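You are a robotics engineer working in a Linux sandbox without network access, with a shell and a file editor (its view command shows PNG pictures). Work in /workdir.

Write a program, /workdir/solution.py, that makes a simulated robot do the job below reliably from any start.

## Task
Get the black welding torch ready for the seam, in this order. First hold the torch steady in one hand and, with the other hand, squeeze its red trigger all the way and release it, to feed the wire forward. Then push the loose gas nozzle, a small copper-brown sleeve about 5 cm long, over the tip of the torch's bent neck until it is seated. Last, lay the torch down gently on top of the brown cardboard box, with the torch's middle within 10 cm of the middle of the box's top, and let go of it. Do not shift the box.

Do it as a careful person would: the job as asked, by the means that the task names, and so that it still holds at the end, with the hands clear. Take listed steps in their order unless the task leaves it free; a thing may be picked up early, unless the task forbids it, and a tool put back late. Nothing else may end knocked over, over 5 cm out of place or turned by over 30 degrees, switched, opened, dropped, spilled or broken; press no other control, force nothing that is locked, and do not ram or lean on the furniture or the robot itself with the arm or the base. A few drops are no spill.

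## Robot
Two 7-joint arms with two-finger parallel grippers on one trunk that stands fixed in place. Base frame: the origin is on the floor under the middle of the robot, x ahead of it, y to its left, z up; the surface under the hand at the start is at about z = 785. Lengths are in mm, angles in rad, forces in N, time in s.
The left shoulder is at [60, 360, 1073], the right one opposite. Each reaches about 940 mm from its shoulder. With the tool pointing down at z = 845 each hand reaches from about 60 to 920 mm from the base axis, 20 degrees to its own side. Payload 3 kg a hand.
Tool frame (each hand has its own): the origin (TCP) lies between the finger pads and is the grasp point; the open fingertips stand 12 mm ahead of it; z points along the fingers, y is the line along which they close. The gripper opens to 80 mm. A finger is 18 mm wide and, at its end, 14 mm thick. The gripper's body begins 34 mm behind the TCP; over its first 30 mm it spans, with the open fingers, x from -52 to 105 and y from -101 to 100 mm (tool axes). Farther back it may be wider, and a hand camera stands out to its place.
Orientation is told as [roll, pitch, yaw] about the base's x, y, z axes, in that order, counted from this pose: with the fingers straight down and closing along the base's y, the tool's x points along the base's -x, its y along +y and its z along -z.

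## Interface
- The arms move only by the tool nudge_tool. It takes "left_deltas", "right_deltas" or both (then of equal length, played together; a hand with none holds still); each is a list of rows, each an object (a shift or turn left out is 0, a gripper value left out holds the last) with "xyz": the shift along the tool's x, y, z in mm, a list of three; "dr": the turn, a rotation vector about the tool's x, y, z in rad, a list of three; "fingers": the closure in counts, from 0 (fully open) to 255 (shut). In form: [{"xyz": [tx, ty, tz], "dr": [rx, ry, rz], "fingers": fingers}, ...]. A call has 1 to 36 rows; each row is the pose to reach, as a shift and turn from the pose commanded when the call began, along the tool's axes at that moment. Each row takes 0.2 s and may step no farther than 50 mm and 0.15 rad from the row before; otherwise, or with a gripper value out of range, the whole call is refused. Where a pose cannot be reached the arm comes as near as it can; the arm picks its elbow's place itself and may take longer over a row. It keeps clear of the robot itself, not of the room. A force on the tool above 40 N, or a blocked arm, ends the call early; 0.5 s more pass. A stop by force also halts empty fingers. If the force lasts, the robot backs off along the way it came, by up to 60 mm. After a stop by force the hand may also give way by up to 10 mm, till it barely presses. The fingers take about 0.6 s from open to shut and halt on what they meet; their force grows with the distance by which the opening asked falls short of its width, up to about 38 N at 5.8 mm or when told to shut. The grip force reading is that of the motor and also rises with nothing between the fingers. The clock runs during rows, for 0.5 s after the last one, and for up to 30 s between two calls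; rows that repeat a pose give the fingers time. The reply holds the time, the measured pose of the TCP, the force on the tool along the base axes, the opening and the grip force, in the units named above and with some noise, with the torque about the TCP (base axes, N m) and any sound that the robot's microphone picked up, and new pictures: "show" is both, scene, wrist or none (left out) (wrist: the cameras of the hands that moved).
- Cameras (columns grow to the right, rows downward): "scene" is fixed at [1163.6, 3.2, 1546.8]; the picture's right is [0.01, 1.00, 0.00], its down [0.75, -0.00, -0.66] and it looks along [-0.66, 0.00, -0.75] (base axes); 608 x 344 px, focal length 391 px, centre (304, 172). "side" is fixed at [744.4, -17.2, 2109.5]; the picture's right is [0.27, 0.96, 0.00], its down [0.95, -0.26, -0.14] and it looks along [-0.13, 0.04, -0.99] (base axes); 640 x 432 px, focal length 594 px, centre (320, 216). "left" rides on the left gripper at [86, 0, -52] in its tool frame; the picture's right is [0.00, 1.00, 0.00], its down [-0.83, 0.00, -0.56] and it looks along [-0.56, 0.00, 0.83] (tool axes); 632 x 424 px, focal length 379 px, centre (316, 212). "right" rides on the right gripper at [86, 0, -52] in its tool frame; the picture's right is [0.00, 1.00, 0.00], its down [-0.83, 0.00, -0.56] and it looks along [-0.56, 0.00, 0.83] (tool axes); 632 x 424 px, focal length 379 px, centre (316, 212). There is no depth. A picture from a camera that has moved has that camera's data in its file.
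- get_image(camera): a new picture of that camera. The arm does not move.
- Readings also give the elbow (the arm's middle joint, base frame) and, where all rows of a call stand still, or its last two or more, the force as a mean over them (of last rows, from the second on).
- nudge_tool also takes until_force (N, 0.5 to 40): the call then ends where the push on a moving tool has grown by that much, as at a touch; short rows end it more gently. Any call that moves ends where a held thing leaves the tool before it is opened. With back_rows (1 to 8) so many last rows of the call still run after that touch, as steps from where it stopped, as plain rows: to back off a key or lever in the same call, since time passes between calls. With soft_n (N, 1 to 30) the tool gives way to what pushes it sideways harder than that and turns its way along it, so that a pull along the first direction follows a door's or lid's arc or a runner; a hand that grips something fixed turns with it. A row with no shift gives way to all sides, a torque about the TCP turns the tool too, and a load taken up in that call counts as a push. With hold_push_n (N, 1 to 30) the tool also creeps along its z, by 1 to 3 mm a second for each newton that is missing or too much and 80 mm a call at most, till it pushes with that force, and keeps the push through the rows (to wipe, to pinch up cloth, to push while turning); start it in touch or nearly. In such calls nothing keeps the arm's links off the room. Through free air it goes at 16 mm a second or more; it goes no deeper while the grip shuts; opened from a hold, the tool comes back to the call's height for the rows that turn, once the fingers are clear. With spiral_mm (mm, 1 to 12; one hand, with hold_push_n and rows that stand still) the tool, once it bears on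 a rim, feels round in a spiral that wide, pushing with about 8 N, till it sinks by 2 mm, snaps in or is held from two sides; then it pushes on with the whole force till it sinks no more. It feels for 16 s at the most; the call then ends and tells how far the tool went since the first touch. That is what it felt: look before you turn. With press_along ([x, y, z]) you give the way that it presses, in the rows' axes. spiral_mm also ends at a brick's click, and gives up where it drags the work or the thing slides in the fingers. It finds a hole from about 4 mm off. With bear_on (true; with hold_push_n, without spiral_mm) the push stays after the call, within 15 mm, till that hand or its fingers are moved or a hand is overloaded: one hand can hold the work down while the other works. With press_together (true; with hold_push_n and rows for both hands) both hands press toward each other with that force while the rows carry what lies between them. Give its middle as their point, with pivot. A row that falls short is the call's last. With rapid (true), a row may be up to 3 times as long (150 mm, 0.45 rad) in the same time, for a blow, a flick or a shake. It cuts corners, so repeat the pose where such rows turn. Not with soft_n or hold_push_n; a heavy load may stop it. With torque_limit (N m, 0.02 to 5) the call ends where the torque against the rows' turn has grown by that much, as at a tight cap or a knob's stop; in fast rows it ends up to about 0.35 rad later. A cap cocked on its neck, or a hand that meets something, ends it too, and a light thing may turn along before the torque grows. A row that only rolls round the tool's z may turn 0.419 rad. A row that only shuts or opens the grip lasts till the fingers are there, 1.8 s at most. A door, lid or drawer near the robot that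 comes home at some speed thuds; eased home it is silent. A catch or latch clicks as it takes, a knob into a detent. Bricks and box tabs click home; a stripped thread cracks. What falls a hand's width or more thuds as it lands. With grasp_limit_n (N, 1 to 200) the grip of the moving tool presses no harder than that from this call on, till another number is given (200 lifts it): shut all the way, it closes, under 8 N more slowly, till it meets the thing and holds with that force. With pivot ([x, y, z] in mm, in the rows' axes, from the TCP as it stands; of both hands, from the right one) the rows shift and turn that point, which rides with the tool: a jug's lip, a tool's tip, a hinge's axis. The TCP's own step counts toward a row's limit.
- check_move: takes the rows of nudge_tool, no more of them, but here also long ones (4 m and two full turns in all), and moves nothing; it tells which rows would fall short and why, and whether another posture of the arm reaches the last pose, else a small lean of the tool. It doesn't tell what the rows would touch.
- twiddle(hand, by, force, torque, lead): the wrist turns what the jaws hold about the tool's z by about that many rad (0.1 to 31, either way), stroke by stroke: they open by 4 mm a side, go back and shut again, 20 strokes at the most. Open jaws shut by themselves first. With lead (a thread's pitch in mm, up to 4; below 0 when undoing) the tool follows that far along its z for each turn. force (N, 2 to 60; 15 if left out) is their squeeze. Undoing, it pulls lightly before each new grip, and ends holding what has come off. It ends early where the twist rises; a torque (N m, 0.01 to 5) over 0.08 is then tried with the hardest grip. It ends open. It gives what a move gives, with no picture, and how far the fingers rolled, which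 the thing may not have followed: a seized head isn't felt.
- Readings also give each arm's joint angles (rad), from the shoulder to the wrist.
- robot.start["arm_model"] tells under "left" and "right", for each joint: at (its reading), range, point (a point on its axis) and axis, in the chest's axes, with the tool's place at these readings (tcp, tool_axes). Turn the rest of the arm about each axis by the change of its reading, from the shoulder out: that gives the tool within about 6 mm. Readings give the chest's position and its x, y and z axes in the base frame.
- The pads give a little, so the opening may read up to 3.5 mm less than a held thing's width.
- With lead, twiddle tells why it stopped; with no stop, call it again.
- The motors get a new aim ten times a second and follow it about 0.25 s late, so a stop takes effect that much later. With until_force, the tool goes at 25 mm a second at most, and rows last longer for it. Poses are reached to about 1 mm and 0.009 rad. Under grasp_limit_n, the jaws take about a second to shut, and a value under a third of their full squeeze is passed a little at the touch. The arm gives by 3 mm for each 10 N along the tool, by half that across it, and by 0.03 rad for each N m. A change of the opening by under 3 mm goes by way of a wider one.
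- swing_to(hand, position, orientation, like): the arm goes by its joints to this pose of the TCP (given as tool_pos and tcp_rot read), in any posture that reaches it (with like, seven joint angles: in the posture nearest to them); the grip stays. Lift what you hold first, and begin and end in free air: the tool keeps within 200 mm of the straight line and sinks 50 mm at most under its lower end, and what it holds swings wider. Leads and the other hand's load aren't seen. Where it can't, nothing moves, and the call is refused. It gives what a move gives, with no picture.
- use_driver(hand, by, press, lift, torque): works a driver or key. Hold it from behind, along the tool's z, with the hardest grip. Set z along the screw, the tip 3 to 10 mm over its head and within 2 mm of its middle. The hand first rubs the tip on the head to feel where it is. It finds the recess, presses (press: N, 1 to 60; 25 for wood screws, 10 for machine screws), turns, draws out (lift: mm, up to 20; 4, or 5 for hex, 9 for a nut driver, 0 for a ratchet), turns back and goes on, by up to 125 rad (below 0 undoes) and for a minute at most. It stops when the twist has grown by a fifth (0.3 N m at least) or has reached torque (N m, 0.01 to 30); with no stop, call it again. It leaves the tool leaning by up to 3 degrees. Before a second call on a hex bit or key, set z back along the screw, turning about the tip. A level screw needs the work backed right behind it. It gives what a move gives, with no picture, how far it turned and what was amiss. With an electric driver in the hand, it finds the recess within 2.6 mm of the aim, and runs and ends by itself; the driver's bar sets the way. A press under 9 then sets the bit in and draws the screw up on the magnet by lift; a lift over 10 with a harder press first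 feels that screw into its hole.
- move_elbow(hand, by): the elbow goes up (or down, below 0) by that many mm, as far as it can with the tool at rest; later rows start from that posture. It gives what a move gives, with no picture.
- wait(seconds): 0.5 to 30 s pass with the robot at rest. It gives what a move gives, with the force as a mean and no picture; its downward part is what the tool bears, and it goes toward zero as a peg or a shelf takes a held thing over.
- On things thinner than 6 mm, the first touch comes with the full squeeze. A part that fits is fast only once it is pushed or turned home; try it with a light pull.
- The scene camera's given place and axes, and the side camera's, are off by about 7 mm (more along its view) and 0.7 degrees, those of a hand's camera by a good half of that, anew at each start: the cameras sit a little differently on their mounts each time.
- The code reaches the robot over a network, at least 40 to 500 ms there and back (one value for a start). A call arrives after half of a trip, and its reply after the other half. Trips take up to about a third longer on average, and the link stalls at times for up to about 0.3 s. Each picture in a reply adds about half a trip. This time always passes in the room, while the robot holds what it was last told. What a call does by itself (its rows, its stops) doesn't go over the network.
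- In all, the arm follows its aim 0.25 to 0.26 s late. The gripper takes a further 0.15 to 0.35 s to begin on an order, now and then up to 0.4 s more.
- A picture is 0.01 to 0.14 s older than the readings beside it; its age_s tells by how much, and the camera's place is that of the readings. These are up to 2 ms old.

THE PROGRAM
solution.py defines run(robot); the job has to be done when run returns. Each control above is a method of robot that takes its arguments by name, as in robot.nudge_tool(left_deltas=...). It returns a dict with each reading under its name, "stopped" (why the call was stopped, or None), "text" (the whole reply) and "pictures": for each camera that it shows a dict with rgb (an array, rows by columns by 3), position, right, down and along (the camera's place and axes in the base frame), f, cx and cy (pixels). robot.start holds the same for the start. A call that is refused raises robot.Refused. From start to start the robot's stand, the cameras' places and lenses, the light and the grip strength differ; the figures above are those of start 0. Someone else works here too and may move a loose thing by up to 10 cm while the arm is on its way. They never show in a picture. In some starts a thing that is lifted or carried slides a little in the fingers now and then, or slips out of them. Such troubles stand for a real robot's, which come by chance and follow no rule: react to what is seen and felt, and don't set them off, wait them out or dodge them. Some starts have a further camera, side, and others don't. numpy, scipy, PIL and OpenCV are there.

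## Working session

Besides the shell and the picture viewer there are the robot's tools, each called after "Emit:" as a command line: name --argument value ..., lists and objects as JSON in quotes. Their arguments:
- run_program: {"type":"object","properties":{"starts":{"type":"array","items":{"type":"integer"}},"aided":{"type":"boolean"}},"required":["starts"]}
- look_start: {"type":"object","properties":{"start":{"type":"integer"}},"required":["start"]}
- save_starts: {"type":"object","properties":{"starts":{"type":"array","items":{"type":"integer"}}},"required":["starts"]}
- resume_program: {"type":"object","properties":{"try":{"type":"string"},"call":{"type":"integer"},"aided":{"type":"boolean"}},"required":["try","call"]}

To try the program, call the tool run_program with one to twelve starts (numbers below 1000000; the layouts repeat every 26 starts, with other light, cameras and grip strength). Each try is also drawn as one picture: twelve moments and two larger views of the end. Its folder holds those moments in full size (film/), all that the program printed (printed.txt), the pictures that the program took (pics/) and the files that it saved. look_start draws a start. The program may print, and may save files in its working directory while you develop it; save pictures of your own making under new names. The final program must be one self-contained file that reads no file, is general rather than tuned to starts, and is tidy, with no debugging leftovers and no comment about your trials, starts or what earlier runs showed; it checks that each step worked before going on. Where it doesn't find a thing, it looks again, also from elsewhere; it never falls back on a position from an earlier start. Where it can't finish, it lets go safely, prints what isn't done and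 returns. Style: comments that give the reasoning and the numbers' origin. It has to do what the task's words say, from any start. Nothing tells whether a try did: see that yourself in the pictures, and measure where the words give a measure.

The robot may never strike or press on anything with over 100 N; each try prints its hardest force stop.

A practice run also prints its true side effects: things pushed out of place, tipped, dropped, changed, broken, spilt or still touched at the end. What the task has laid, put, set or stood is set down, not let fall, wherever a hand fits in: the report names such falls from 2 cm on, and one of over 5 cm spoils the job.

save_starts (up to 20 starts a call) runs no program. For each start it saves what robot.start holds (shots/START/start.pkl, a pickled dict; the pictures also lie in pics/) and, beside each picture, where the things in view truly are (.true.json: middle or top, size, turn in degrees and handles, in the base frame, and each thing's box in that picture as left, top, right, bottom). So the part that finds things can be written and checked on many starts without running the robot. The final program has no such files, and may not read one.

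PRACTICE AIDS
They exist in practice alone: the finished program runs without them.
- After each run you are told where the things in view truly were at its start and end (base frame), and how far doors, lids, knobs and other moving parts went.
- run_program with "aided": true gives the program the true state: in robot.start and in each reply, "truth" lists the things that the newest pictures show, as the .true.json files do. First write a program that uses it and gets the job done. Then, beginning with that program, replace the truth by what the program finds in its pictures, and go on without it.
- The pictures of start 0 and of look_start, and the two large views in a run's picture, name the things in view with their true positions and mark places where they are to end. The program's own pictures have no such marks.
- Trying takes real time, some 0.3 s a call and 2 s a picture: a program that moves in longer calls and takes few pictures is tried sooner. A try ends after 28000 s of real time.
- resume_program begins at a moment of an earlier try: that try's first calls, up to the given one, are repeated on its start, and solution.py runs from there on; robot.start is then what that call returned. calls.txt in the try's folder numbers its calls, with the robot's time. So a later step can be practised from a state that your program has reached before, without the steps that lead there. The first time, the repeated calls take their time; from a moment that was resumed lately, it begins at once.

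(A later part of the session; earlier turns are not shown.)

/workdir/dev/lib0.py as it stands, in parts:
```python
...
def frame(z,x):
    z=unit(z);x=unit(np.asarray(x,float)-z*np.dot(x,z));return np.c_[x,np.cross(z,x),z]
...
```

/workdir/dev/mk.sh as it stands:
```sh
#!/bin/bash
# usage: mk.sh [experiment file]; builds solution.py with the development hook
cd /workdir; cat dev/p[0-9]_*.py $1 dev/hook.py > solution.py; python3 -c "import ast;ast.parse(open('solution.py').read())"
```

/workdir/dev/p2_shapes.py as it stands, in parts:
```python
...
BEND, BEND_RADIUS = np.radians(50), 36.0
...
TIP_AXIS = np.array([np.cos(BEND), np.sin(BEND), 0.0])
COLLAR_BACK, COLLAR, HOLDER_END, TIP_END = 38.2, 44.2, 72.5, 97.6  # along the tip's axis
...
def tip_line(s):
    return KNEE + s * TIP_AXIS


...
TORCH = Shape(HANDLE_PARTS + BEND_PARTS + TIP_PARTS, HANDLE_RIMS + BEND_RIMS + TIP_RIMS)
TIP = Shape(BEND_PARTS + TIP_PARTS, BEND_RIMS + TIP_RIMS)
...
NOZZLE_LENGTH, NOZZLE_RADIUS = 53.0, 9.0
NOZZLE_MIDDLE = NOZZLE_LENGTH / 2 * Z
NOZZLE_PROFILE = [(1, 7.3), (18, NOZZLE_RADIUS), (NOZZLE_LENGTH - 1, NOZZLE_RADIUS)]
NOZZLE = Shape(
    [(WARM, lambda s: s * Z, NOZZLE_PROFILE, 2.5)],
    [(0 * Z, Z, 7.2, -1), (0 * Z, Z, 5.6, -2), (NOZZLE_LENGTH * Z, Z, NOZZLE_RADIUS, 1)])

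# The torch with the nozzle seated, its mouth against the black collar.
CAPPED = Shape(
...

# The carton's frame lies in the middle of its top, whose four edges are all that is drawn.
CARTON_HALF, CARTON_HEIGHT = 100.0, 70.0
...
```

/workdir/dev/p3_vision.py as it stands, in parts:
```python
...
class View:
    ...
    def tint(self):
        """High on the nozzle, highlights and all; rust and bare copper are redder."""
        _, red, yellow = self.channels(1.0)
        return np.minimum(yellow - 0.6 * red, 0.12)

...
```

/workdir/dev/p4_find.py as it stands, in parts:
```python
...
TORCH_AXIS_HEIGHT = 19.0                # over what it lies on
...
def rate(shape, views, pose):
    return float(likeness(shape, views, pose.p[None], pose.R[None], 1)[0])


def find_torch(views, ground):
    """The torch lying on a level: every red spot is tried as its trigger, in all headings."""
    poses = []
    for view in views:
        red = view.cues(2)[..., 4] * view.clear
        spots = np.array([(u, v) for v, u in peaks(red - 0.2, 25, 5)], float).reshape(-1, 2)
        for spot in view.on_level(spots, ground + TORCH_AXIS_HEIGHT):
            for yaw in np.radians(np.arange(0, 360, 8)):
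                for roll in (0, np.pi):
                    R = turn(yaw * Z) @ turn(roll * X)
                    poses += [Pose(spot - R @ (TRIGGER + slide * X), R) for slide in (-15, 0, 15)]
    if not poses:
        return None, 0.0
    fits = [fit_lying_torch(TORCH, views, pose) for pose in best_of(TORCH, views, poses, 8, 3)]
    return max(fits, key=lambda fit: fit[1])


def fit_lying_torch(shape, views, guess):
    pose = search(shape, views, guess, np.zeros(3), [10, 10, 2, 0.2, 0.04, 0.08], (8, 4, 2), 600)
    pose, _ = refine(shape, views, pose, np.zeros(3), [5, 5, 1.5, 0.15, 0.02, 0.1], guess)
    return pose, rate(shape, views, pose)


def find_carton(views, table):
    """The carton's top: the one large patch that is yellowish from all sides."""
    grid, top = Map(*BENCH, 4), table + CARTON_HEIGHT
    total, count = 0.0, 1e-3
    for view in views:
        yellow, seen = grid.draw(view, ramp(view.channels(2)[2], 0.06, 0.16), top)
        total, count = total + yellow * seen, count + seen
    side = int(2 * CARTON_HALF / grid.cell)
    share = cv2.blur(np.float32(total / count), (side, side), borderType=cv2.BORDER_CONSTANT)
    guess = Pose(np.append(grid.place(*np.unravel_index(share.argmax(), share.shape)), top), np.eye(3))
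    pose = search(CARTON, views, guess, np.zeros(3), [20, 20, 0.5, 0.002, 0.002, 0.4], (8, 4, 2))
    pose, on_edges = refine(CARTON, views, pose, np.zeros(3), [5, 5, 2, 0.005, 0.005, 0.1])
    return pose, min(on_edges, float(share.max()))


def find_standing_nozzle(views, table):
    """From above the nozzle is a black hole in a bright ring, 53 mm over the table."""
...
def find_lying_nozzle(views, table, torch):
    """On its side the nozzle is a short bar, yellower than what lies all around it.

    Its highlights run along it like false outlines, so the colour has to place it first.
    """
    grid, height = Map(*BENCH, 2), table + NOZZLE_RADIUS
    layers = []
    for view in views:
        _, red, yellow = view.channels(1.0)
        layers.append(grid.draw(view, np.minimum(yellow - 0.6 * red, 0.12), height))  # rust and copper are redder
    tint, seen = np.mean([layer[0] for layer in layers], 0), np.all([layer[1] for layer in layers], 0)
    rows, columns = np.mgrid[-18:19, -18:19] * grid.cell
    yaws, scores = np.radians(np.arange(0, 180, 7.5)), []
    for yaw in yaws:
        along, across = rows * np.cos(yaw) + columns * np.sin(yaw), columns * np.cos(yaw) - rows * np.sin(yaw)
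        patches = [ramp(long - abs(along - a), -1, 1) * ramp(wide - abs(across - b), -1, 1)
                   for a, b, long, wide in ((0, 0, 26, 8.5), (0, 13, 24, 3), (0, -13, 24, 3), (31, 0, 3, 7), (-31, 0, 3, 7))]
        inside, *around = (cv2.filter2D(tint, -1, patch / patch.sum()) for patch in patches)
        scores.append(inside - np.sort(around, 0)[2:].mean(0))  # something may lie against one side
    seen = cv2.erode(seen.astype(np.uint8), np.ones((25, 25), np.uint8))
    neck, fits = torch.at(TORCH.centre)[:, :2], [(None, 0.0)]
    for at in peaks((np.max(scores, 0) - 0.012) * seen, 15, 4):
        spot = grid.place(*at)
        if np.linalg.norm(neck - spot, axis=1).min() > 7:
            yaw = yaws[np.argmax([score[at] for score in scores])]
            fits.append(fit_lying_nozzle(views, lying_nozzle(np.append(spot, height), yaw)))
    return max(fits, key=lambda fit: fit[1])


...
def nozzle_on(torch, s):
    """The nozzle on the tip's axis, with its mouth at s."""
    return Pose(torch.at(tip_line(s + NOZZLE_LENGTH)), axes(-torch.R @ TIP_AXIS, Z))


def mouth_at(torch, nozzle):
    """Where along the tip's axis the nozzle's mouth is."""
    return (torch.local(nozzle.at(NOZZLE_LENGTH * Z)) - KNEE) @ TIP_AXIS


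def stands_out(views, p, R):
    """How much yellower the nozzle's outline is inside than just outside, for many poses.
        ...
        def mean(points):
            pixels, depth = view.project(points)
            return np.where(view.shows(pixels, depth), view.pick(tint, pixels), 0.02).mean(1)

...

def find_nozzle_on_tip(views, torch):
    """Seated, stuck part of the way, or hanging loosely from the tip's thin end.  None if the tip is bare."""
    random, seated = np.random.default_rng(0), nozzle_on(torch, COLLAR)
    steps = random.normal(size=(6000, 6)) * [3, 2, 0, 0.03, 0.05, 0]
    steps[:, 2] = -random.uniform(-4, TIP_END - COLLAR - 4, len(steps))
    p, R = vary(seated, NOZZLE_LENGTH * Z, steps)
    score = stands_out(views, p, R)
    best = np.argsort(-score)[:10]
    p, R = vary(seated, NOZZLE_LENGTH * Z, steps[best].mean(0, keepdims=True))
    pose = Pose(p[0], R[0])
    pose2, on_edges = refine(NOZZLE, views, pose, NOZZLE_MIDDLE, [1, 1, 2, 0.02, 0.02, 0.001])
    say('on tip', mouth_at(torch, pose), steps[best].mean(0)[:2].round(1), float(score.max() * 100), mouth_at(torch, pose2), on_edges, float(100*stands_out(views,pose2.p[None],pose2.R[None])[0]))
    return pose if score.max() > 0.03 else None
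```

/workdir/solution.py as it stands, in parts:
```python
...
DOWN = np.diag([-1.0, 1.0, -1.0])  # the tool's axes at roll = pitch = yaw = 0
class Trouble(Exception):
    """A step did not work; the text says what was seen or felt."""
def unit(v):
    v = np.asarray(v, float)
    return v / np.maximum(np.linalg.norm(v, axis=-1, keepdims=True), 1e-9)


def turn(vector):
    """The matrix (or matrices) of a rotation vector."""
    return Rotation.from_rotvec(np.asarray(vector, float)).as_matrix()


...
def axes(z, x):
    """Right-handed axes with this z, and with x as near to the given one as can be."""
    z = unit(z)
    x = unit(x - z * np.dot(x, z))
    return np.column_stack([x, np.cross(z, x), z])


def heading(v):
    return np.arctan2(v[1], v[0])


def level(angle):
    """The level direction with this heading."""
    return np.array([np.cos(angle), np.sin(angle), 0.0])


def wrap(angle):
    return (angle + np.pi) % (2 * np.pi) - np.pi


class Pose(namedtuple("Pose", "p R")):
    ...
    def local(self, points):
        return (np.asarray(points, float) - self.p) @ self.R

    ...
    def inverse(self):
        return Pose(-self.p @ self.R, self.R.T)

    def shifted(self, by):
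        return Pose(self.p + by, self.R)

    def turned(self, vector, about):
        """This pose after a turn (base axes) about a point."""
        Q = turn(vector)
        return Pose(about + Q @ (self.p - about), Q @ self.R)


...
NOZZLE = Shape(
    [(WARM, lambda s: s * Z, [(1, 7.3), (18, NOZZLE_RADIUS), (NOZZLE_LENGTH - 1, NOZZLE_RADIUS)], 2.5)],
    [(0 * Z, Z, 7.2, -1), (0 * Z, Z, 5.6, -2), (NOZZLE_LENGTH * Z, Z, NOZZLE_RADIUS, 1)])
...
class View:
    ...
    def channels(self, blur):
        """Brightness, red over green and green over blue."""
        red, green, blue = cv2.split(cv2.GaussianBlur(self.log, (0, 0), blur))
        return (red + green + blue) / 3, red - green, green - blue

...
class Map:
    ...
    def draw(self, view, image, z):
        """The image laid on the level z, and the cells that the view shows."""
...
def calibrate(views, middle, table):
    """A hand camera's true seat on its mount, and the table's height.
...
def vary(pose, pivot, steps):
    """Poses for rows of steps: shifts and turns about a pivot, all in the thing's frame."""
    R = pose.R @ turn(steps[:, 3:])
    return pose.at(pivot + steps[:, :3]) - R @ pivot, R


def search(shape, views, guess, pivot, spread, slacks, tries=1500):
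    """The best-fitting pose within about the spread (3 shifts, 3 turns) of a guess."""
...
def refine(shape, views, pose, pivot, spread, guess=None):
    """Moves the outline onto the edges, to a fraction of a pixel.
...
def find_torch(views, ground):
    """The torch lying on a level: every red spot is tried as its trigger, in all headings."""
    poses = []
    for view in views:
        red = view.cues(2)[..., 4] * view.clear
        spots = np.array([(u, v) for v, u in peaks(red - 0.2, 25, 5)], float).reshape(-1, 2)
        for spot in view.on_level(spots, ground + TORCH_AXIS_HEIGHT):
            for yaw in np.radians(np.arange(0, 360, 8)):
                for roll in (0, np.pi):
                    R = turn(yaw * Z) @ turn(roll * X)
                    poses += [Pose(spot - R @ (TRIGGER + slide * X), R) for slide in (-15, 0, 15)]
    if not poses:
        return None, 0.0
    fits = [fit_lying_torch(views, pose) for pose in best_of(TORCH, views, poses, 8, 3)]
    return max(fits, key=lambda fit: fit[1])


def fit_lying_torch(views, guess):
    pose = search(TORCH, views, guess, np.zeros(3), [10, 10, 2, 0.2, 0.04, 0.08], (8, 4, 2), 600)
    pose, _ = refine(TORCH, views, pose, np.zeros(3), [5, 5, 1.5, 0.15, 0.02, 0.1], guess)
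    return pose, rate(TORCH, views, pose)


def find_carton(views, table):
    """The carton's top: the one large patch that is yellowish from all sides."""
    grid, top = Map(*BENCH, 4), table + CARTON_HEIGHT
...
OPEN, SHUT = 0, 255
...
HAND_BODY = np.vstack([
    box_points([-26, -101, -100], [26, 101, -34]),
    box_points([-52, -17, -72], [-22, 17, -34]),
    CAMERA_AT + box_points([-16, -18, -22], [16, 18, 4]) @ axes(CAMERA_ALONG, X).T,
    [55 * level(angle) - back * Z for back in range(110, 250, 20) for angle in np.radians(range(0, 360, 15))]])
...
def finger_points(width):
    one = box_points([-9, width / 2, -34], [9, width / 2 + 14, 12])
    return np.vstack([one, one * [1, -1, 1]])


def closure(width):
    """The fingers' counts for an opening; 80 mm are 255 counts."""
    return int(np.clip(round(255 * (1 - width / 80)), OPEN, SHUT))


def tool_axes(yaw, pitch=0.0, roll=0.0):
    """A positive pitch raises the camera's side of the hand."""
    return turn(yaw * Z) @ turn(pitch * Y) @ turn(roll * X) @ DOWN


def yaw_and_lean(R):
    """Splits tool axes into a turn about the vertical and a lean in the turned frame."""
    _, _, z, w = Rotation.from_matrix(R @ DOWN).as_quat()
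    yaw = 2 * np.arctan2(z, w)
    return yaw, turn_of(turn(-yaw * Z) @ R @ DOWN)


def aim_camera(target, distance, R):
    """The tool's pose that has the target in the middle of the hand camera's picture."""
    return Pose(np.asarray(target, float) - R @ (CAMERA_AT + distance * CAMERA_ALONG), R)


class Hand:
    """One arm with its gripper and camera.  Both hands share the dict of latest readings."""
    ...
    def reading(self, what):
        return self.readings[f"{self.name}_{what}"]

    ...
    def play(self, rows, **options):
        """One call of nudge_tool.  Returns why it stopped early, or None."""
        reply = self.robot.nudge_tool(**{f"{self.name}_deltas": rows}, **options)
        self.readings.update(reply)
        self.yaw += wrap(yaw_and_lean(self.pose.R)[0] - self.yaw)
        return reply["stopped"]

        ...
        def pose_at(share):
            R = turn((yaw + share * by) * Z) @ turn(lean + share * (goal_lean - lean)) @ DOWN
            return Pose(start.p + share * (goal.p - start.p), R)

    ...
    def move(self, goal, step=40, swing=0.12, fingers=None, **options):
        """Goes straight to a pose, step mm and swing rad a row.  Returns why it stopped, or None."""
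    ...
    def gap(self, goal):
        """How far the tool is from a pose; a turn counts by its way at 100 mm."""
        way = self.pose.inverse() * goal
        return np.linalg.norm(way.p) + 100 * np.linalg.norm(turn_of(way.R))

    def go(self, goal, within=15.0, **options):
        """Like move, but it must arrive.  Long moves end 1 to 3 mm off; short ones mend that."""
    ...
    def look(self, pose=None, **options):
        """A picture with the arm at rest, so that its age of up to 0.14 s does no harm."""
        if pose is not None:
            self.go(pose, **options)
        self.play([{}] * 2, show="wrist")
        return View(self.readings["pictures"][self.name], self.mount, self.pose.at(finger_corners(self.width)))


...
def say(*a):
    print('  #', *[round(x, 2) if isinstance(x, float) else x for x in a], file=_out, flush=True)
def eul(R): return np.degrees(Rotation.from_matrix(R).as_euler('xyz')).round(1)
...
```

```bash
cd /workdir; python3 - <<'E'
p='/workdir/dev/p2_shapes.py'; s=open(p).read()
i=s.index('# The torch with the nozzle seated'); j=s.index("# The carton's frame")
s=s[:i]+s[j:]
s=s.replace("NOZZLE_PROFILE = [(1, 7.3), (18, NOZZLE_RADIUS), (NOZZLE_LENGTH - 1, NOZZLE_RADIUS)]\n","")
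s=s.replace("lambda s: s * Z, NOZZLE_PROFILE, 2.5)","lambda s: s * Z, [(1, 7.3), (18, NOZZLE_RADIUS), (NOZZLE_LENGTH - 1, NOZZLE_RADIUS)], 2.5)")
open(p,'w').write(s)

p='/workdir/dev/p4_find.py'; s=open(p).read()
s=s.replace("fit_lying_torch(TORCH, views, pose)","fit_lying_torch(views, pose)")
i=s.index('def fit_lying_torch'); j=s.index('def find_carton')
s=s[:i]+'''def fit_lying_torch(views, guess):
    """It lies level to within 4 degrees; left free to roll, its neck would settle on its own shadow."""
    pose = search(TORCH, views, guess, np.zeros(3), [10, 10, 2, 0.02, 0.03, 0.08], (8, 4, 2), 600)
    pose, _ = refine(TORCH, views, pose, np.zeros(3), [5, 5, 1.5, 0.01, 0.02, 0.1], guess)
    return pose, rate(TORCH, views, pose)


'''+s[j:]
s=s.replace('''    layers = []
    for view in views:
        _, red, yellow = view.channels(1.0)
        layers.append(grid.draw(view, np.minimum(yellow - 0.6 * red, 0.12), height))  # rust and copper are redder
''','''    layers = [grid.draw(view, view.tint(), height) for view in views]
''')
i=s.index('def find_nozzle_on_tip')
s=s[:i]+'''def find_nozzle_on_tip(views, torch):
    """Seated, stuck part of the way, or hanging loosely from the tip's thin end.  None if the tip is bare."""
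    random, seated = np.random.default_rng(0), nozzle_on(torch, COLLAR)
    steps = random.normal(size=(6000, 6)) * [3, 2, 0, 0.03, 0.05, 0]
    steps[:, 2] = -random.uniform(-4, TIP_END - COLLAR - 4, len(steps))
    score = stands_out(views, *vary(seated, NOZZLE_LENGTH * Z, steps))
    p, R = vary(seated, NOZZLE_LENGTH * Z, steps[np.argsort(-score)[:10]].mean(0, keepdims=True))
    pose, on_edges = refine(NOZZLE, views, Pose(p[0], R[0]), NOZZLE_MIDDLE, [1, 1, 2, 0.02, 0.02, 0.001])
    say('on tip', mouth_at(torch, Pose(p[0], R[0])), mouth_at(torch, pose), 'score', float(score.max() * 100), on_edges)
    return pose if score.max() > 0.025 else None  # a bare tip reaches 0.01, the nozzle about 0.06


'''
open(p,'w').write(s)
E
cat > dev/p6_job.py <<'E'
# ------------------------------------------------------------------------------- the job

TABLE = 785.0  # the task's figure; the survey measures it
# Where each hand surveys the bench, and from where: distance, yaw, pitch, roll, and the
# shift of the aim.  The wide spread of yaws and tilts is what pins down a camera's seat.
SURVEY_MIDDLE = {"left": np.array([600.0, 190.0, TABLE]), "right": np.array([560.0, -110.0, TABLE])}
SURVEY_VIEWS = [(400, 0.0, 0.55, 0.0, 0, 0), (288, -1.29, -0.2, 0.2, 60, -80), (286, 1.3, -0.2, -0.19, 31, 80)]
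SURVEY_LAST = {"left": (398, -0.64, 0.7, 0.45, -60, -78), "right": (420, -0.15, -0.1, 0.0, 160, 0)}
# Aims for a search of the bench: x from the table's edge, y toward the hand's own side.
SWEEP = [(120, 200), (120, 0), (280, 200), (120, 400), (280, 400), (280, 0), (120, -180)]

TORCH_MIDDLE = np.array([4.0, 33.0, 0.0])  # of the box round the torch, in its frame
BALANCE = -66.0                # the torch balances here on its x, with the cable hanging from it
# For the trigger both hands come from above.  Leaning apart by 15 degrees each, they
# clear each other from 83 mm on, and their cameras still clear the neck and the cable.
APART = np.radians(15)
HOLD_AT = -108.0
SQUEEZED = 46.8                # handle and trigger measure 48.5 mm; 46 or less with the trigger at its stop
TIP_HEADING = np.radians(130)  # for the nozzle; more would bring the tip to the table's edge, less strain the cable
WAITING = 130.0                # for the mouth, on the tip's axis: at the end of the 3 cm of fed wire
SEATED = COLLAR + 4            # a mouth seen nearer than this is against the collar
NOZZLE_GRIP = 18.0             # from the narrow end, where the taper ends
CARTON_HEADING = np.radians(60)  # the cable then leaves the carton over its near corner, clear of the bench's things


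class Lost(Trouble):
    """A search of the whole bench did not show a thing."""


def over(direction, camera):
    """Tool axes for a grasp from above across a rod, with the camera toward one end."""
    return axes(direction * direction[2] - Z, camera * direction)


def opening_at(at):
    """For the handle 6 mm to spare on each side, for the thinner neck 8."""
    return 48 if at < 0 else 30


def face(torch):
    """Which side of a lying torch is up: +1 if its neck bends to the left, else -1."""
    return np.sign(torch.R[2, 2])


def lying_torch(point, at, angle, up):
    """The level torch with this heading that has a point of its own frame at a place."""
    R = axes(up * Z, level(angle))
    return Pose(at - R @ point, R)


def flat(torch, point):
    """The torch made level about a point of its own frame."""
    return lying_torch(point, torch.at(point), heading(torch.R[:, 0]), face(torch))


def standing(nozzle):
    return abs(nozzle.R[2, 2]) > 0.9


def before_fingertips(slant):
    """The nozzle's pose in the tool's frame with its narrow end against the fingertips' upper edges."""
    return Pose(np.array([9.0, 0.0, 12.0]), axes(turn(slant * Y) @ Z, X))


def on_tip(torch, held, s):
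    """The left tool's pose that has the nozzle on the tip's axis, with its mouth at s."""
    return nozzle_on(torch, s) * held.inverse()


class Job:
    def __init__(self, robot):
        readings = dict(robot.start)
        self.left = Hand(robot, readings, "left", 1, np.radians(-200))
        self.right = Hand(robot, readings, "right", -1, np.radians(-115))
        self.table = self.edge = None
        self.torch = self.nozzle = self.carton = None  # their poses, where last seen
        self.mouth = np.inf  # how far out on the tip's axis the nozzle's mouth was last seen
        self.surveys = 0
        self.wire_fed = self.nozzle_offered = False

    def next_step(self):
        """Looks how things stand, which also checks the step before.  None when all is done."""
        if self.table is None:
            return self.survey
        self.seek_carton()
        self.seek_torch()
        if self.nozzle_offered:
            self.right.park()
            self.see_mouth(self.two_views(self.left, self.torch.at(tip_line(75)), 240), self.torch)
        if self.mouth < SEATED:
            return None if self.on_carton() else self.lay_on_carton
        if not self.workable(self.torch, 1):
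            return self.lay_out
        return self.fit_nozzle if self.wire_fed else self.feed_wire

    def not_done(self):
        steps = [("feeding the wire", self.wire_fed), ("seating the nozzle", self.mouth < SEATED),
                 ("laying the torch on the box", False)]
        return ", ".join(name for name, done in steps if not done)

    # ---- looking

    def survey(self):
        """Calibrates both hand cameras, and finds the table's height and its near edge."""
        self.park()
        found, elsewhere = [], 30 * self.surveys * level(2.0 * self.surveys)
        self.surveys += 1
        for hand in (self.left, self.right):
            middle, side = SURVEY_MIDDLE[hand.name] + elsewhere, hand.side
            views = [hand.look(aim_camera(middle + [dx, dy * side, 0], distance, tool_axes(yaw * side, pitch, roll * side)))
                     for distance, yaw, pitch, roll, dx, dy in SURVEY_VIEWS + [SURVEY_LAST[hand.name]]]
            hand.mount, table, spots = calibrate(views, middle, TABLE)
            say('mount', hand.mount * [1, 1, 1, 1000, 1000, 1000], table, len(spots))
            if len(spots) < 150:
                raise Trouble(f"the {hand.name} camera finds too little on the table to go by")
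            found.append((table, np.sort(spots[:, 0])[2]))
            if hand is self.left:
                self.nozzle, _ = find_standing_nozzle(views, table)
                hand.park()
        self.table, self.edge = found[0][0], min(edge for _, edge in found)
        self.carton, _ = find_carton(views, self.table)
        self.torch, _ = find_torch(views, self.table)
        say('survey', self.table, self.edge, self.nozzle and self.nozzle.p, self.carton.p, self.torch and self.torch.p)

    def two_views(self, hand, aim, distance):
        """From the shoulder's side, and the more slanted the farther off the aim is."""
        away = aim - [60, 360 * hand.side, 0]
        slant = np.clip((np.linalg.norm(away[:2]) - 650) / 600, 0, 0.45)
        views = []
        for aside, pitch in ((-0.5, 0.3), (0.5, 0.0)):
            pose = aim_camera(aim, distance, tool_axes(heading(away) / 2 + aside * hand.side, pitch - slant))
            pose = pose.shifted(max(self.table + 150 - pose.p[2], 0) * Z)  # over the carton, with the torch on it
            stopped = hand.move(pose, fingers=OPEN)  # any pose near it will do
            if stopped:
                raise Trouble(stopped)
            views.append(hand.look())
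        return views

    def seek(self, hand, what, find, least, last, middle, distance):
        """Looks where a thing was last seen, then all over the bench.

        A thing at the rim of a picture is easily misjudged, so it counts as found only
        where the camera was aimed at its middle.
        """
        aims = [np.array([self.edge + x, y * hand.side, self.table]) for x, y in SWEEP]
        if last:
            aims = [last.at(middle)] + sorted(aims, key=lambda aim: np.linalg.norm(aim - last.p))
        for aim in aims:
            for _ in range(3):
                aim[0] = np.clip(aim[0], self.edge, self.edge + 380)  # the bench ends at a frame
                pose, sure = find(self.two_views(hand, aim, distance))
                say('seek', what, pose and pose.p, pose and eul(pose.R), sure)
                if sure < 0.85 * least:
                    break
                if np.linalg.norm(pose.at(middle)[:2] - aim[:2]) < 50:
                    if sure >= least:
                        return pose
                    break
                aim = pose.at(middle)
        raise Lost(f"the {what} is not to be seen")

    def seek_carton(self):
        self.carton = self.seek(self.right, "carton", lambda views: find_carton(views, self.table), 0.4,
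                                self.carton, -CARTON_HEIGHT * Z, 420)

    def seek_torch(self):
        def find(views):
            levels = [self.table, self.carton.p[2]] if self.mouth < SEATED else [self.table]
            return max((find_torch(views, ground) for ground in levels), key=lambda fit: fit[1])

        self.torch = self.seek(self.right, "torch", find, 0.48, self.torch, np.array([15.0, 15.0, -15.0]), 330)

    def seek_nozzle(self):
        def find(views):
            upright = find_standing_nozzle(views, self.table)
            return upright if upright[1] > 0.8 else max(
                upright, find_lying_nozzle(views, self.table, self.torch), key=lambda fit: fit[1])

        self.nozzle = self.seek(self.left, "nozzle", find, 0.75, self.nozzle, NOZZLE_MIDDLE, 250)

    def see_mouth(self, views, torch):
        """Notes whether the nozzle is on the tip, and how far."""
        nozzle = find_nozzle_on_tip(views, torch)
        self.mouth = mouth_at(torch, nozzle) if nozzle else np.inf
        self.nozzle = nozzle or self.nozzle

    def measure_held_torch(self, held):
        """The torch can turn in the fingers, mostly about the line along which they close.

        Returns its pose in the right tool's frame, and the left camera's views.
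        """
        guess, grip = self.right.pose * held, held.inverse().p
        aim = guess.at([60, 20, 0])
        yaw = heading(aim - [400, 500, 0])  # from the left arm's side of the bench
        views = [self.left.look(aim_camera(aim, 320, tool_axes(yaw + aside, -0.4))) for aside in (0.35, -0.35)]
        pose = search(TORCH, views, guess, grip, [8, 1.5, 3, 0.06, 0.2, 0.03], (8, 4, 2))
        pose, _ = refine(TORCH, views, pose, grip, [8, 2, 3, 0.06, 0.15, 0.03])
        sure = rate(TORCH, views, pose)
        say('held', (guess.inverse() * pose).at(grip) - grip, eul(guess.R.T @ pose.R), sure)
        if sure < 0.42:
            raise Trouble("the torch is not to be seen in the hand")
        return self.right.pose.inverse() * pose, views

    # ---- keeping clear

    def room(self, points, *things):
        """The least distance of points from the carton and from things given as (shape, pose)."""
        beyond = abs(self.carton.local(points) + CARTON_HEIGHT / 2 * Z) - [CARTON_HALF, CARTON_HALF, CARTON_HEIGHT / 2]
        gaps = [np.linalg.norm(np.maximum(beyond, 0), axis=1) + np.minimum(beyond.max(1), 0)]
        gaps += [cdist(points, pose.at(shape.centre)) - shape.radius for shape, pose in things if pose]
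        return min(gap.min() for gap in gaps)

    def park(self):
        for hand in sorted((self.left, self.right), key=lambda hand: -hand.pose.p[2]):
            hand.park()

    # ---- taking and putting down

    def take(self, hand, grasp, opening, widths, what):
        """From just over a grasp: down with a light touch, and shut on a thing of known width."""
        hand.go(grasp.shifted(-22 * grasp.R[:, 2]), step=15, fingers=closure(opening), within=2, until_force=8)
        if hand.move(grasp, step=5, until_force=6) and hand.gap(grasp) > 4:
            raise Trouble(f"the {hand.name} hand met something on its way to the {what}")
        if not widths[0] < hand.grip(SHUT) < widths[1]:
            raise Trouble(f"the {hand.name} hand shut to {hand.width} mm, which is not the {what}")
        hand.taken_at = hand.pose

    def release(self, hand):
        """Opens by 16 mm, draws the fingers back along themselves, and rises."""
        hand.grip(closure(hand.width + 16))
        hand.taken_at = None
        hand.move(hand.pose.shifted(-30 * hand.pose.R[:, 2]), step=10)
        hand.move(hand.pose.shifted(100 * Z), step=30)

    def touch_down(self, hand, goal):
        """Lowers what a hand holds till it rests, which should be at the goal."""
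        if not hand.move(goal.shifted(12 * Z), step=10, until_force=8):
            hand.move(hand.pose.shifted((goal.p[2] - 8 - hand.pose.p[2]) * Z), step=2, until_force=5)
        say('touch', hand.pose.p - goal.p)

    def let_go(self):
        """Puts back whatever the hands hold, and takes them out of the way."""
        for hand in (self.left, self.right):
            place = hand.taken_at
            try:
                if place and hand.width > 5:
                    if hand is self.left:
                        self.carry(place)
                    else:
                        height = max(place.p[2] + 20, hand.pose.p[2])
                        hand.move(Pose(np.append(place.p[:2], height), place.R), step=15, swing=0.08)
                    self.touch_down(hand, place)
            except Trouble as trouble:
                print(f"While putting back: {trouble}")
            if hand.pose.p[2] < (self.table or TABLE) + 200:
                self.release(hand)
            hand.taken_at = None
            hand.park()

    def across(self, torch, at, back=0.0, wanted=5.0):
        """A grasp across the torch, and the room that it leaves.

        It leans sideways no more than it takes to keep the wide gripper off the carton.
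        """
        along, fingers, options = torch.R[:, 0], finger_points(opening_at(at)), []
        ground = self.carton.p[2] if torch.p[2] > self.carton.p[2] else self.table
        for lean in np.radians(sorted(range(-20, 21, 2), key=abs)):
            grasp = Pose(torch.at(at * X), turn(lean * along) @ over(along, -1) @ turn(-back * Y))
            grasp = grasp.shifted(max(ground + 2.5 - grasp.at(fingers)[:, 2].min(), 0) * Z)
            options.append((grasp, self.room(grasp.at(np.vstack([HAND_BODY, fingers])))))
            if options[-1][1] >= wanted or ground > self.table:
                break
        return max(options, key=lambda option: option[1])

    def take_torch(self, at=BALANCE, back=0.0):
        """With the right hand, by the handle or the neck.  Returns the torch's pose in the tool's frame."""
        grasp, room = self.across(self.torch, at, back)
        if room < 1:
            raise Trouble("there is no room for the hand at the torch")
        # A last look before the grasp: someone may have moved the torch meanwhile.
        seen, sure = fit_lying_torch([self.right.look(grasp.shifted(-100 * grasp.R[:, 2]), fingers=OPEN)], self.torch)
        say('check', self.torch.local(seen.p), eul(self.torch.R.T @ seen.R), sure, 'room', room, self.right.reading('joint angles'))
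        if sure < 0.42 or np.linalg.norm(seen.p - self.torch.p) > 8:
            raise Trouble("the torch is no longer where it was")
        self.take(self.right, grasp, opening_at(at), (31, 40) if at < 0 else (10.5, 16), "torch")
        return self.right.pose.inverse() * self.torch

    def carry_torch(self, held, goal):
        """To 45 mm over the goal.  Returns how the torch then sits in the hand, and the views that show it."""
        right = self.right
        above = (goal * held.inverse()).shifted(45 * Z)
        height = max(right.pose.p[2] + 45 * (right.gap(right.taken_at) < 5), above.p[2])
        right.go(Pose(np.append(right.pose.p[:2], height), right.pose.R), step=10)
        right.go(Pose(np.append(above.p[:2], height), above.R), step=20, swing=0.08)
        return self.measure_held_torch(held)

    def set_torch_down(self, held, goal):
        self.left.park()
        tool = goal * held.inverse()
        # If the nose has sunk in the fingers, the camera would touch first; the table then levels the torch.
        excess = max(np.arcsin(-tool.R[2, 0]) - APART - 0.03, 0)
        self.touch_down(self.right, Pose(tool.p, tool.R @ turn(excess * Y)))
        if self.right.pose.p[2] > tool.p[2] + 25:
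            raise Trouble("the torch met something on its way down")
        self.torch = goal
        self.release(self.right)

    # ---- before the first two steps: where both hands can work on the torch

    def workable(self, torch, spare):
        """Whether the tip points to the left arm, the cable rests on the table and the right hand has room.

        With the handle's rear less than 100 mm from the edge the cable's loop slides off,
        and its weight then rolls the torch harder (0.27 N m) than a grasp on the neck holds.
        """
        rear, tip = torch.at([-180 * X, tip_line(TIP_END)])
        return (rear[0] > self.edge + 95 + 2 * spare and tip[0] > self.edge + 50 + 2 * spare
                and abs(wrap(heading(torch.R @ TIP_AXIS) - TIP_HEADING)) < 0.6 and abs(torch.R[2, 2]) > 0.9
                and abs(torch.p[2] - self.table - TORCH_AXIS_HEIGHT) < 8
                and all(self.across(torch, at, 0, spare)[1] >= spare for at in (HOLD_AT, BALANCE, 70, 85)))

    def lay_out(self):
        up, was, options = face(self.torch), self.torch.at(BALANCE * X), []
        for angle in TIP_HEADING - up * BEND + np.radians([0, 5, 10, 20] if up > 0 else [0, -15, -30]):
            for x in self.edge + np.arange(100, 141, 5):
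                for y in was[1] + np.arange(-200, 201, 20):
                    torch = lying_torch(BALANCE * X, np.array([x, y, self.table + TORCH_AXIS_HEIGHT]), angle, up)
                    # The farther the tip is from the table's edge, the safer a nozzle that slips.
                    options.append((abs(y - was[1]) - 2 * torch.at(tip_line(TIP_END))[0], torch))
        for _, goal in sorted(options, key=lambda option: option[0]):
            if self.room(goal.at(TORCH.centre), (NOZZLE, self.nozzle)) > 45 and self.workable(goal, 10):
                say('work pose', goal.at(BALANCE * X), eul(goal.R))
                held, _ = self.carry_torch(self.take_torch(), goal)
                self.set_torch_down(held, goal)
                return
        raise Trouble("there is no room to lay the torch")

    # ---- first step: the trigger

    def feed_wire(self):
        left, right = self.left, self.right
        goal = flat(self.torch, BALANCE * X)
        held = self.take_torch(HOLD_AT, APART)
        right.go((goal * held.inverse()).shifted(55 * Z), step=8)
        held, _ = self.measure_held_torch(held)
        torch = right.pose * held
        R = axes(-face(torch) * torch.R[:, 2], torch.R[:, 0]) @ turn(-APART * Y)
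        for at in range(-32, -16, 2):  # as far from the trigger's hinge as the other hand allows
            grasp = Pose(torch.at([at, 6, 3 * face(torch)]), R)  # midway across handle and trigger
            if cdist(grasp.at(HAND_BODY), right.pose.at(HAND_BODY)).min() > 7:
                break
        else:
            raise Trouble("the right hand is too near the trigger")
        clear = grasp.shifted(-70 * R[:, 2] + 20 * torch.R[:, 0])
        left.go(clear, step=25, within=3)
        left.go(grasp, step=6, within=2, until_force=6)
        left.heard = ""
        left.play([{"fingers": SHUT}])
        width = left.width
        left.grip(OPEN)
        say('squeeze', at, width, left.heard)
        left.go(clear, step=20)
        if not ("click" in left.heard and 39 < width < SQUEEZED):
            raise Trouble(f"the fingers shut to {width} mm, and the trigger was not at its stop")
        self.wire_fed = True
        held, _ = self.carry_torch(held, goal)
        self.set_torch_down(held, goal)

    # ---- second step: the nozzle

    def carry(self, goal):
        """Takes the nozzle to a place over the goal, as low as the torch and the carton allow.

        Should it slip out, it then has little way to fall and to roll.
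        """
        left = self.left
        start, (pose_at, _) = left.pose, left.way(goal)
        way = [pose_at(share) for share in np.linspace(0, 1, 15)]
        for height in self.table + np.arange(50, 160, 10):
            poses = [Pose(np.append(pose.p[:2], height), pose.R) for pose in way]
            if all(self.room(pose.at(HAND_BODY), (TORCH, self.torch)) > 10 and  # the nozzle reaches 36 mm from the TCP
                   self.room(pose.p[None], (TORCH, self.torch)) > 40 for pose in poses):
                break
        if abs(height - start.p[2]) > 5:
            left.go(poses[0], step=10)
        self.nozzle = Pose(np.append(poses[7].p[:2], self.table), DOWN)  # where to look for it first
        left.go(poses[-1], step=15, swing=0.08)

    def nozzle_grasps(self):
        """Grasps that let the hand later push the nozzle on level, close over the table.

        The fingers slant to the nozzle's axis, with the camera on the mouth's side: by 30
        degrees if it stands; by 57 if it lies, which is all that the table allows.
        """
        at, mouth = self.nozzle.at(NOZZLE_GRIP * Z), self.nozzle.R[:, 2]
        if standing(self.nozzle):
            return [Pose(at, tool_axes(yaw, np.radians(-30))) for yaw in np.radians([30, 0, -30, 60, -60, -90, -120])]
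        return [Pose(np.append(at[:2], max(at[2], self.table + 16.5)), tool_axes(heading(-mouth), np.radians(33)))]

    def take_nozzle(self, grasp, opening, widths):
        left, was = self.left, self.nozzle
        left.go(grasp.shifted(140 * Z), fingers=closure(max(opening, 60)))
        view = left.look(grasp.shifted(-60 * grasp.R[:, 2]), step=20)
        spread = [3, 3, 0.3, 0.003, 0.003, 0.003] if standing(was) else [0.3, 3, 3, 0.05, 0.005, 0.001]
        pose, sure = refine(NOZZLE, [view], was, NOZZLE_MIDDLE, spread)
        say('nozzle check', pose.p - was.p, sure, left.reading('joint angles'))
        if sure < 0.55:  # someone may have moved it meanwhile
            raise Trouble("the nozzle is no longer where it was")
        self.nozzle = pose
        self.take(left, grasp.shifted(pose.at(NOZZLE_GRIP * Z) - was.at(NOZZLE_GRIP * Z)), opening, widths, "nozzle")

    def free_nozzle(self):
        """Takes a nozzle that is too near the carton or the torch any way it can, and puts it in the open."""
        left, nozzle, options = self.left, self.nozzle, []
        middle, things = nozzle.at(NOZZLE_MIDDLE), [(TORCH, self.torch)]
        for yaw in heading(nozzle.R[:, 2]) + np.radians(np.arange(0, 360, 15)):
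            for pitch, roll in np.radians([(0, 0), (20, 0), (33, 0), (-20, 0), (0, 15), (0, -15), (20, 15), (20, -15)]):
                R = tool_axes(yaw, pitch, roll)
                slant = abs(R[:, 1] @ nozzle.R[:, 2])
                if 0.55 < slant < 0.96:
                    continue
                opening = 66 if slant > 0.9 else 26 + 24 * slant  # end to end, or across
                fingers = finger_points(opening)
                grasp = Pose(middle, R)
                grasp = grasp.shifted(max(self.table + 2.5 - grasp.at(fingers)[:, 2].min(), 0) * Z)
                room = self.room(grasp.at(np.vstack([HAND_BODY, fingers])), *things)
                options.append((min(room, 8) - abs(pitch) - 4 * abs(roll) - 3 * slant - abs(wrap(yaw)) / 4, room, grasp, opening))
        _, room, grasp, opening = max(options, key=lambda option: option[0])
        say('free nozzle', grasp.p, eul(grasp.R @ DOWN), room, opening)
        if room < 0:
            raise Trouble("there is no room for the hand at the nozzle")
        self.take_nozzle(grasp, opening, (48, 56) if opening > 60 else (13, 21))
        spots = [np.array([self.edge + x, middle[1] + y, middle[2]]) for x in (140, 170) for y in range(-100, 301, 20)]
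        spot = max(spots, key=lambda spot: min(self.room(spot[None], *things), 130) - np.linalg.norm(spot - middle) / 10)
        place = left.pose.shifted(spot - middle)
        self.carry(place)
        self.touch_down(left, place)
        self.nozzle = nozzle.shifted(spot - middle)
        self.release(left)

    def fetch_nozzle(self):
        """Picks up the nozzle and brings it level before the tip.  Returns its pose in the tool's frame."""
        left, hanging = self.left, self.mouth < np.inf
        for _ in range(2):
            if not hanging:
                self.seek_nozzle()
            grasps = self.nozzle_grasps()
            rooms = [self.room(grasp.at(np.vstack([HAND_BODY, finger_points(36)])), (TORCH, self.torch)) for grasp in grasps]
            say('nozzle rooms', np.round(rooms))
            if max(rooms) > 2 or hanging:
                break
            self.free_nozzle()
        else:
            raise Trouble("there is no room for the hand at the nozzle")
        self.take_nozzle(grasps[np.argmax(np.minimum(rooms, 15))], 36, (14.5, 20))
        # The fingers centre the nozzle and lay its axis along their pads.
        held = left.pose.inverse() * self.nozzle
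        mouth = unit(held.R[:, 2] * [1, 0, 1])
        held = Pose(held.at(NOZZLE_GRIP * Z) * [1, 0, 1] - NOZZLE_GRIP * mouth, axes(mouth, X))
        if hanging:
            left.go(left.pose.shifted((WAITING - self.mouth) * self.torch.R @ TIP_AXIS), step=5)
            left.taken_at, self.mouth = left.pose, np.inf
        self.approach_tip(held)
        return held

    def beside_tip(self, torch, held, s):
        """50 mm off the tip's axis, on the side away from the table's edge."""
        pose = on_tip(torch, held, s)
        return pose.shifted(50 * np.sign(pose.R[0, 1]) * pose.R[:, 1] + 5 * Z)

    def approach_tip(self, held):
        """Tilts the hand first and turns it last; the direct way would flip the wrist into a joint's end."""
        left, goal = self.left, self.beside_tip(self.raised(self.torch), held, WAITING)
        yaw, lean = yaw_and_lean(goal.R)
        if standing(left.pose * held):
            self.carry(Pose(left.pose.p, tool_axes(left.yaw)))
        self.carry(Pose(goal.p, turn((yaw - 1.05) * Z) @ turn(lean) @ DOWN))
        self.carry(goal)
        say('waiting', left.reading('joint angles'))

    def raised(self, torch):
        """The torch tilted about its handle's rear till the left hand clears the table with the nozzle."""
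        rear, ahead = torch.at([-125 * X, tip_line(150)])
        along = level(heading(torch.R[:, 0]))
        return torch.turned((self.table + 48 - ahead[2]) / np.dot(ahead - rear, along) * np.cross(along, Z), rear)

    def measure_held_nozzle(self, held, view):
        """It can slide and tilt between the pads."""
        left, pivot = self.left, NOZZLE_GRIP * Z
        guess = left.pose * held
        pose = search(NOZZLE, [view], guess, pivot, [1.5, 0.2, 4, 0.005, 0.07, 0.001], (2, 1), 600)
        pose, sure = refine(NOZZLE, [view], pose, pivot, [1, 0.3, 4, 0.01, 0.04, 0.001], guess)
        say('held nozzle', guess.local(pose.at(53 * Z)) - 53 * Z, eul(guess.R.T @ pose.R), sure, left.width)
        if sure < 0.5 or left.width < 15:
            raise Trouble("the nozzle does not sit in the fingers as it was taken")
        return left.pose.inverse() * pose

    def measure_tip(self, neck, held):
        """Raises the tip, and looks at it from the side and from straight ahead.

        Returns the torch's pose in the right tool's frame and the nozzle's in the left one's.
        """
        left, right = self.left, self.right
        for _ in range(3):
            right.go(self.raised(right.pose * neck) * neck.inverse(), step=6, swing=0.04, within=3)
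            guess, grip = right.pose * neck, neck.inverse().p
            views = [left.look(pose, step=15) for pose in (self.beside_tip(guess, held, WAITING), on_tip(guess, held, WAITING))]
            held = self.measure_held_nozzle(held, views[-1])
            pose = search(TIP, views, guess, grip, [3, 2, 2, 0.12, 0.03, 0.03], (8, 4, 2))  # it may roll in the fingers
            pose, sure = refine(TIP, views, pose, grip, [4, 3, 3, 0.15, 0.04, 0.04], guess)
            say('tip', pose.at(tip_line(70)) - guess.at(tip_line(70)), eul(guess.R.T @ pose.R), sure, pose.at(tip_line(150)))
            neck = right.pose.inverse() * pose
            if sure > 0.6 and pose.at(tip_line(150))[2] > self.table + 38:
                return neck, held
        raise Trouble("the torch's tip is not to be seen at rest")

    def push(self, torch, held, force):
        """Pushes the nozzle toward the collar, then eases off.  Returns whether it snapped home.

        It rubs with 18 N and has to pass a bead at 24 N.  The two arms give by about 0.9 mm
        for each newton, so the hand aims that much beyond the collar.
        """
        left, out = self.left, torch.R @ TIP_AXIS
        left.heard = ""
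        left.move(on_tip(torch, held, COLLAR - 0.9 * force), step=2.5, until_force=force)
        load = left.force() @ out
        say('push', load, mouth_at(torch, left.pose * held), left.heard)
        left.move(left.pose.shifted(0.9 * load * out), step=4)
        return "snap" in left.heard

    def slide_on(self, neck, held):
        """Over the tip and the holder's shoulder, with a light touch, and then home."""
        left, right = self.left, self.right
        for _ in range(3):
            neck, held = self.measure_tip(neck, held)
            torch = right.pose * neck
            if on_tip(torch, held, COLLAR).at(HAND_BODY)[:, 2].min() < self.table + 3:
                raise Trouble("the nozzle has tilted too far in the fingers")
            left.go(on_tip(torch, held, TIP_END + 8), step=5, within=1)
            place, left.taken_at, self.nozzle_offered = left.taken_at, None, True
            stopped = left.move(on_tip(torch, held, HOLDER_END - 8), step=2.5, until_force=10)
            say('entered', mouth_at(torch, left.pose * held), stopped)
            if left.width < 10:
                raise Trouble("the nozzle slipped out of the fingers")
            if not stopped or mouth_at(torch, left.pose * held) < HOLDER_END - 6:
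                snapped = self.push(torch, held, 27)
                left.grip(closure(40))
                return neck, snapped
            left.go(on_tip(torch, held, WAITING), step=5)
            left.taken_at = place
        raise Trouble("the nozzle does not go over the tip")

    def fit_nozzle(self):
        left, right = self.left, self.right
        right.park()
        stuck = self.mouth < HOLDER_END - 2  # then it holds by itself, and only needs pressing home
        held = before_fingertips(np.radians(30)) if stuck else self.fetch_nozzle()
        if stuck:
            left.go(Pose(left.pose.p, tool_axes(TIP_HEADING - 1.05, 1.0)))
            self.approach_tip(held)
        slant = np.arctan2(held.R[0, 2], held.R[2, 2])
        neck = self.take_torch(85 if slant < 0.8 else 70)  # a steeper left hand needs more room
        if stuck:
            right.go(self.raised(right.pose * neck) * neck.inverse(), step=6, swing=0.04, within=3)
            snapped = False
        else:
            neck, snapped = self.slide_on(neck, held)
        # A weak grip lets the nozzle slide before the bead is passed; the fingertips then press on its end.
        pressing = before_fingertips(slant)
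        for force in (32, 38, None):
            torch = right.pose * neck
            behind = on_tip(torch, pressing, min(self.mouth, HOLDER_END) + 12)
            views = [left.look(pose, step=10, fingers=closure(40)) for pose in (behind, behind.shifted(40 * Z))]
            self.see_mouth(views, torch)
            if snapped or self.mouth > HOLDER_END - 2 or not force:
                break
            torch = torch.shifted(self.nozzle.p - nozzle_on(torch, self.mouth).p)
            left.go(on_tip(torch, pressing, self.mouth + 8), step=8, within=1.5, fingers=closure(4))  # the wire passes between
            snapped = self.push(torch, pressing, force)
        left.go(left.pose.shifted(110 * Z), step=30)
        left.park()
        self.touch_down(right, right.taken_at)
        self.release(right)
        if self.mouth > SEATED:
            raise Trouble("the nozzle is not seated")

    # ---- third step: onto the carton

    def on_carton(self):
        """The task allows the torch's middle 100 mm from the top's; 20 are kept in hand."""
        middle = self.carton.local(self.torch.at(TORCH_MIDDLE))
        say('middle on the carton', middle)
        return np.linalg.norm(middle[:2]) < 80 and abs(middle[2] - TORCH_AXIS_HEIGHT) < 15

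    def lay_on_carton(self):
        """The torch's middle comes 41 mm from the top's, which keeps its balance 65 mm inside the edge."""
        self.left.park()
        held = self.take_torch()
        for _ in range(3):
            goal = lying_torch(-20 * X, self.carton.p + TORCH_AXIS_HEIGHT * Z, CARTON_HEADING, face(self.torch))
            held, views = self.carry_torch(held, goal)
            carton, sure = find_carton(views, self.table)  # someone may have moved it meanwhile
            say('carton again', carton.p - self.carton.p, sure)
            if sure < 0.4 or np.linalg.norm(carton.p - self.carton.p) < 20:
                self.set_torch_down(held, goal)
                self.right.park()
                return
            self.carton = carton
            self.left.park()
        raise Trouble("the carton does not stay in its place")


def run(robot):
    job = Job(robot)
    patience = 14  # a slip or a missed grasp is worth many tries, a search of the whole bench only two
    try:
        while patience > 0:
            try:
                step = job.next_step()
                say('STEP', step and step.__name__)
                if step is None:
                    job.park()
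                    print("The wire is fed, the nozzle is seated and the torch lies on the box.")
                    return
                patience -= 0.25
                step()
            except (Trouble, robot.Refused) as trouble:
                print(f"Trying again: {trouble}"[:140])
                say('TROUBLE', trouble)
                patience -= 6 if isinstance(trouble, Lost) else 0.75
                job.let_go()
    except (Trouble, robot.Refused) as trouble:
        print(f"Cannot go on: {trouble}")
    print("Not done:", job.not_done())
E
dev/mk.sh; python3 -m pyflakes solution.py 2>/dev/null | head; grep -n "\.park\b[^(]" dev/p*.py
```

```text
(no output)
```

Emit:
run_program --starts '[0,202]' --aided true

```text
start 0: the program ran to its end; ended at 462 s after 182 calls; force stops 0; side effects: none; picture: runs/023_start0/film.png
truly, at the start (base frame, mm): welding torch middle [532.0, -74.0, 804.0], turned -90.0 degrees; torch trigger middle [552.0, -84.0, 803.0], turned to -0.0 degrees (shut 0.0, open 8.0); wire carton middle [790.0, -10.0, 820.0], turned -90.0 degrees; gas nozzle middle [600.0, 220.0, 811.0], turned -90.0 degrees; butt joint plate middle [764.0, 240.0, 787.0], turned -90.0 degrees; butt joint plate middle [816.0, 240.0, 787.0], turned -90.0 degrees; angle bracket middle [787.0, -200.0, 804.0], turned -90.0 degrees; fillet base plate middle [770.0, -200.0, 787.0], turned -90.0 degrees; box section offcut middle [830.0, 442.0, 812.0], turned 0.0 degrees
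truly, at the end (base frame, mm): welding torch middle [743.0, 24.0, 865.0], turned -136.0 degrees; torch trigger middle [750.0, 3.0, 867.0], turned to -0.0 degrees (shut 0.0, open 8.0); wire carton middle [790.0, -10.0, 820.0], turned -90.0 degrees; torch cable middle [505.0, -576.0, 778.0]; gas nozzle middle [743.0, 191.0, 859.0], turned 52.0 degrees; box section offcut middle [830.0, 442.0, 812.0], turned 0.0 degrees; butt joint plate middle [764.0, 240.0, 787.0], turned -90.0 degrees; angle bracket middle [787.0, -200.0, 804.0], turned -90.0 degrees; fillet base plate middle [770.0, -200.0, 787.0], turned -90.0 degrees; butt joint plate middle [816.0, 240.0, 787.0], turned -90.0 degrees
truly, parts that move: torch trigger turns from 0 (shut) to 8 (open) degrees: -0 at the start, -0 to 8 on the way, -0 at the end; near clamp arm turns from 0 (shut) to 85 (open) degrees: 1.3 at the start, 1.3 to 1.3 on the way, 1.3 at the end; near clamp handle turns from 0 (shut) to 60 (open) degrees: -0 at the start, -0 to -0 on the way, -0 at the end
The wire is fed, the nozzle is seated and the torch lies on the box.

start 202: the program ran to its end; ended at 503 s after 183 calls; force stops 0; side effects: none; picture: runs/023_start202/film.png
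truly, at the start (base frame, mm): welding torch middle [532.0, -74.0, 804.0], turned -90.0 degrees; torch trigger middle [552.0, -84.0, 803.0], turned to -0.0 degrees (shut 0.0, open 8.0); wire carton middle [790.0, -10.0, 820.0], turned -90.0 degrees; gas nozzle middle [600.0, 220.0, 811.0], turned -90.0 degrees; angle bracket middle [787.0, -200.0, 804.0], turned -90.0 degrees; fillet base plate middle [770.0, -200.0, 787.0], turned -90.0 degrees; butt joint plate middle [764.0, 240.0, 787.0], turned -90.0 degrees; butt joint plate middle [816.0, 240.0, 787.0], turned -90.0 degrees; near frame rail middle [946.0, -158.0, 869.0], turned -90.0 degrees; box section offcut middle [830.0, 442.0, 812.0], turned 0.0 degrees; square tube middle [964.0, 412.0, 865.0], turned 0.0 degrees; square tube middle [967.0, 433.0, 865.0], turned 0.0 degrees
truly, at the end (base frame, mm): welding torch middle [742.0, 19.0, 865.0], turned -135.0 degrees; torch trigger middle [749.0, -2.0, 867.0], turned to -0.0 degrees (shut 0.0, open 8.0); wire carton middle [790.0, -10.0, 820.0], turned -90.0 degrees; torch cable middle [505.0, -577.0, 778.0]; gas nozzle middle [740.0, 187.0, 859.0], turned 56.0 degrees; box section offcut middle [830.0, 442.0, 812.0], turned 0.0 degrees; butt joint plate middle [764.0, 240.0, 787.0], turned -90.0 degrees; angle bracket middle [787.0, -200.0, 804.0], turned -90.0 degrees; fillet base plate middle [770.0, -200.0, 787.0], turned -90.0 degrees; butt joint plate middle [816.0, 240.0, 787.0], turned -90.0 degrees
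truly, parts that move: torch trigger turns from 0 (shut) to 8 (open) degrees: -0 at the start, -0 to 8 on the way, -0 at the end; near clamp arm turns from 0 (shut) to 85 (open) degrees: 1.3 at the start, 1.3 to 1.3 on the way, 1.3 at the end; near clamp handle turns from 0 (shut) to 60 (open) degrees: -0 at the start, -0 to -0 on the way, -0 at the end
The wire is fed, the nozzle is seated and the torch lies on the box.
```

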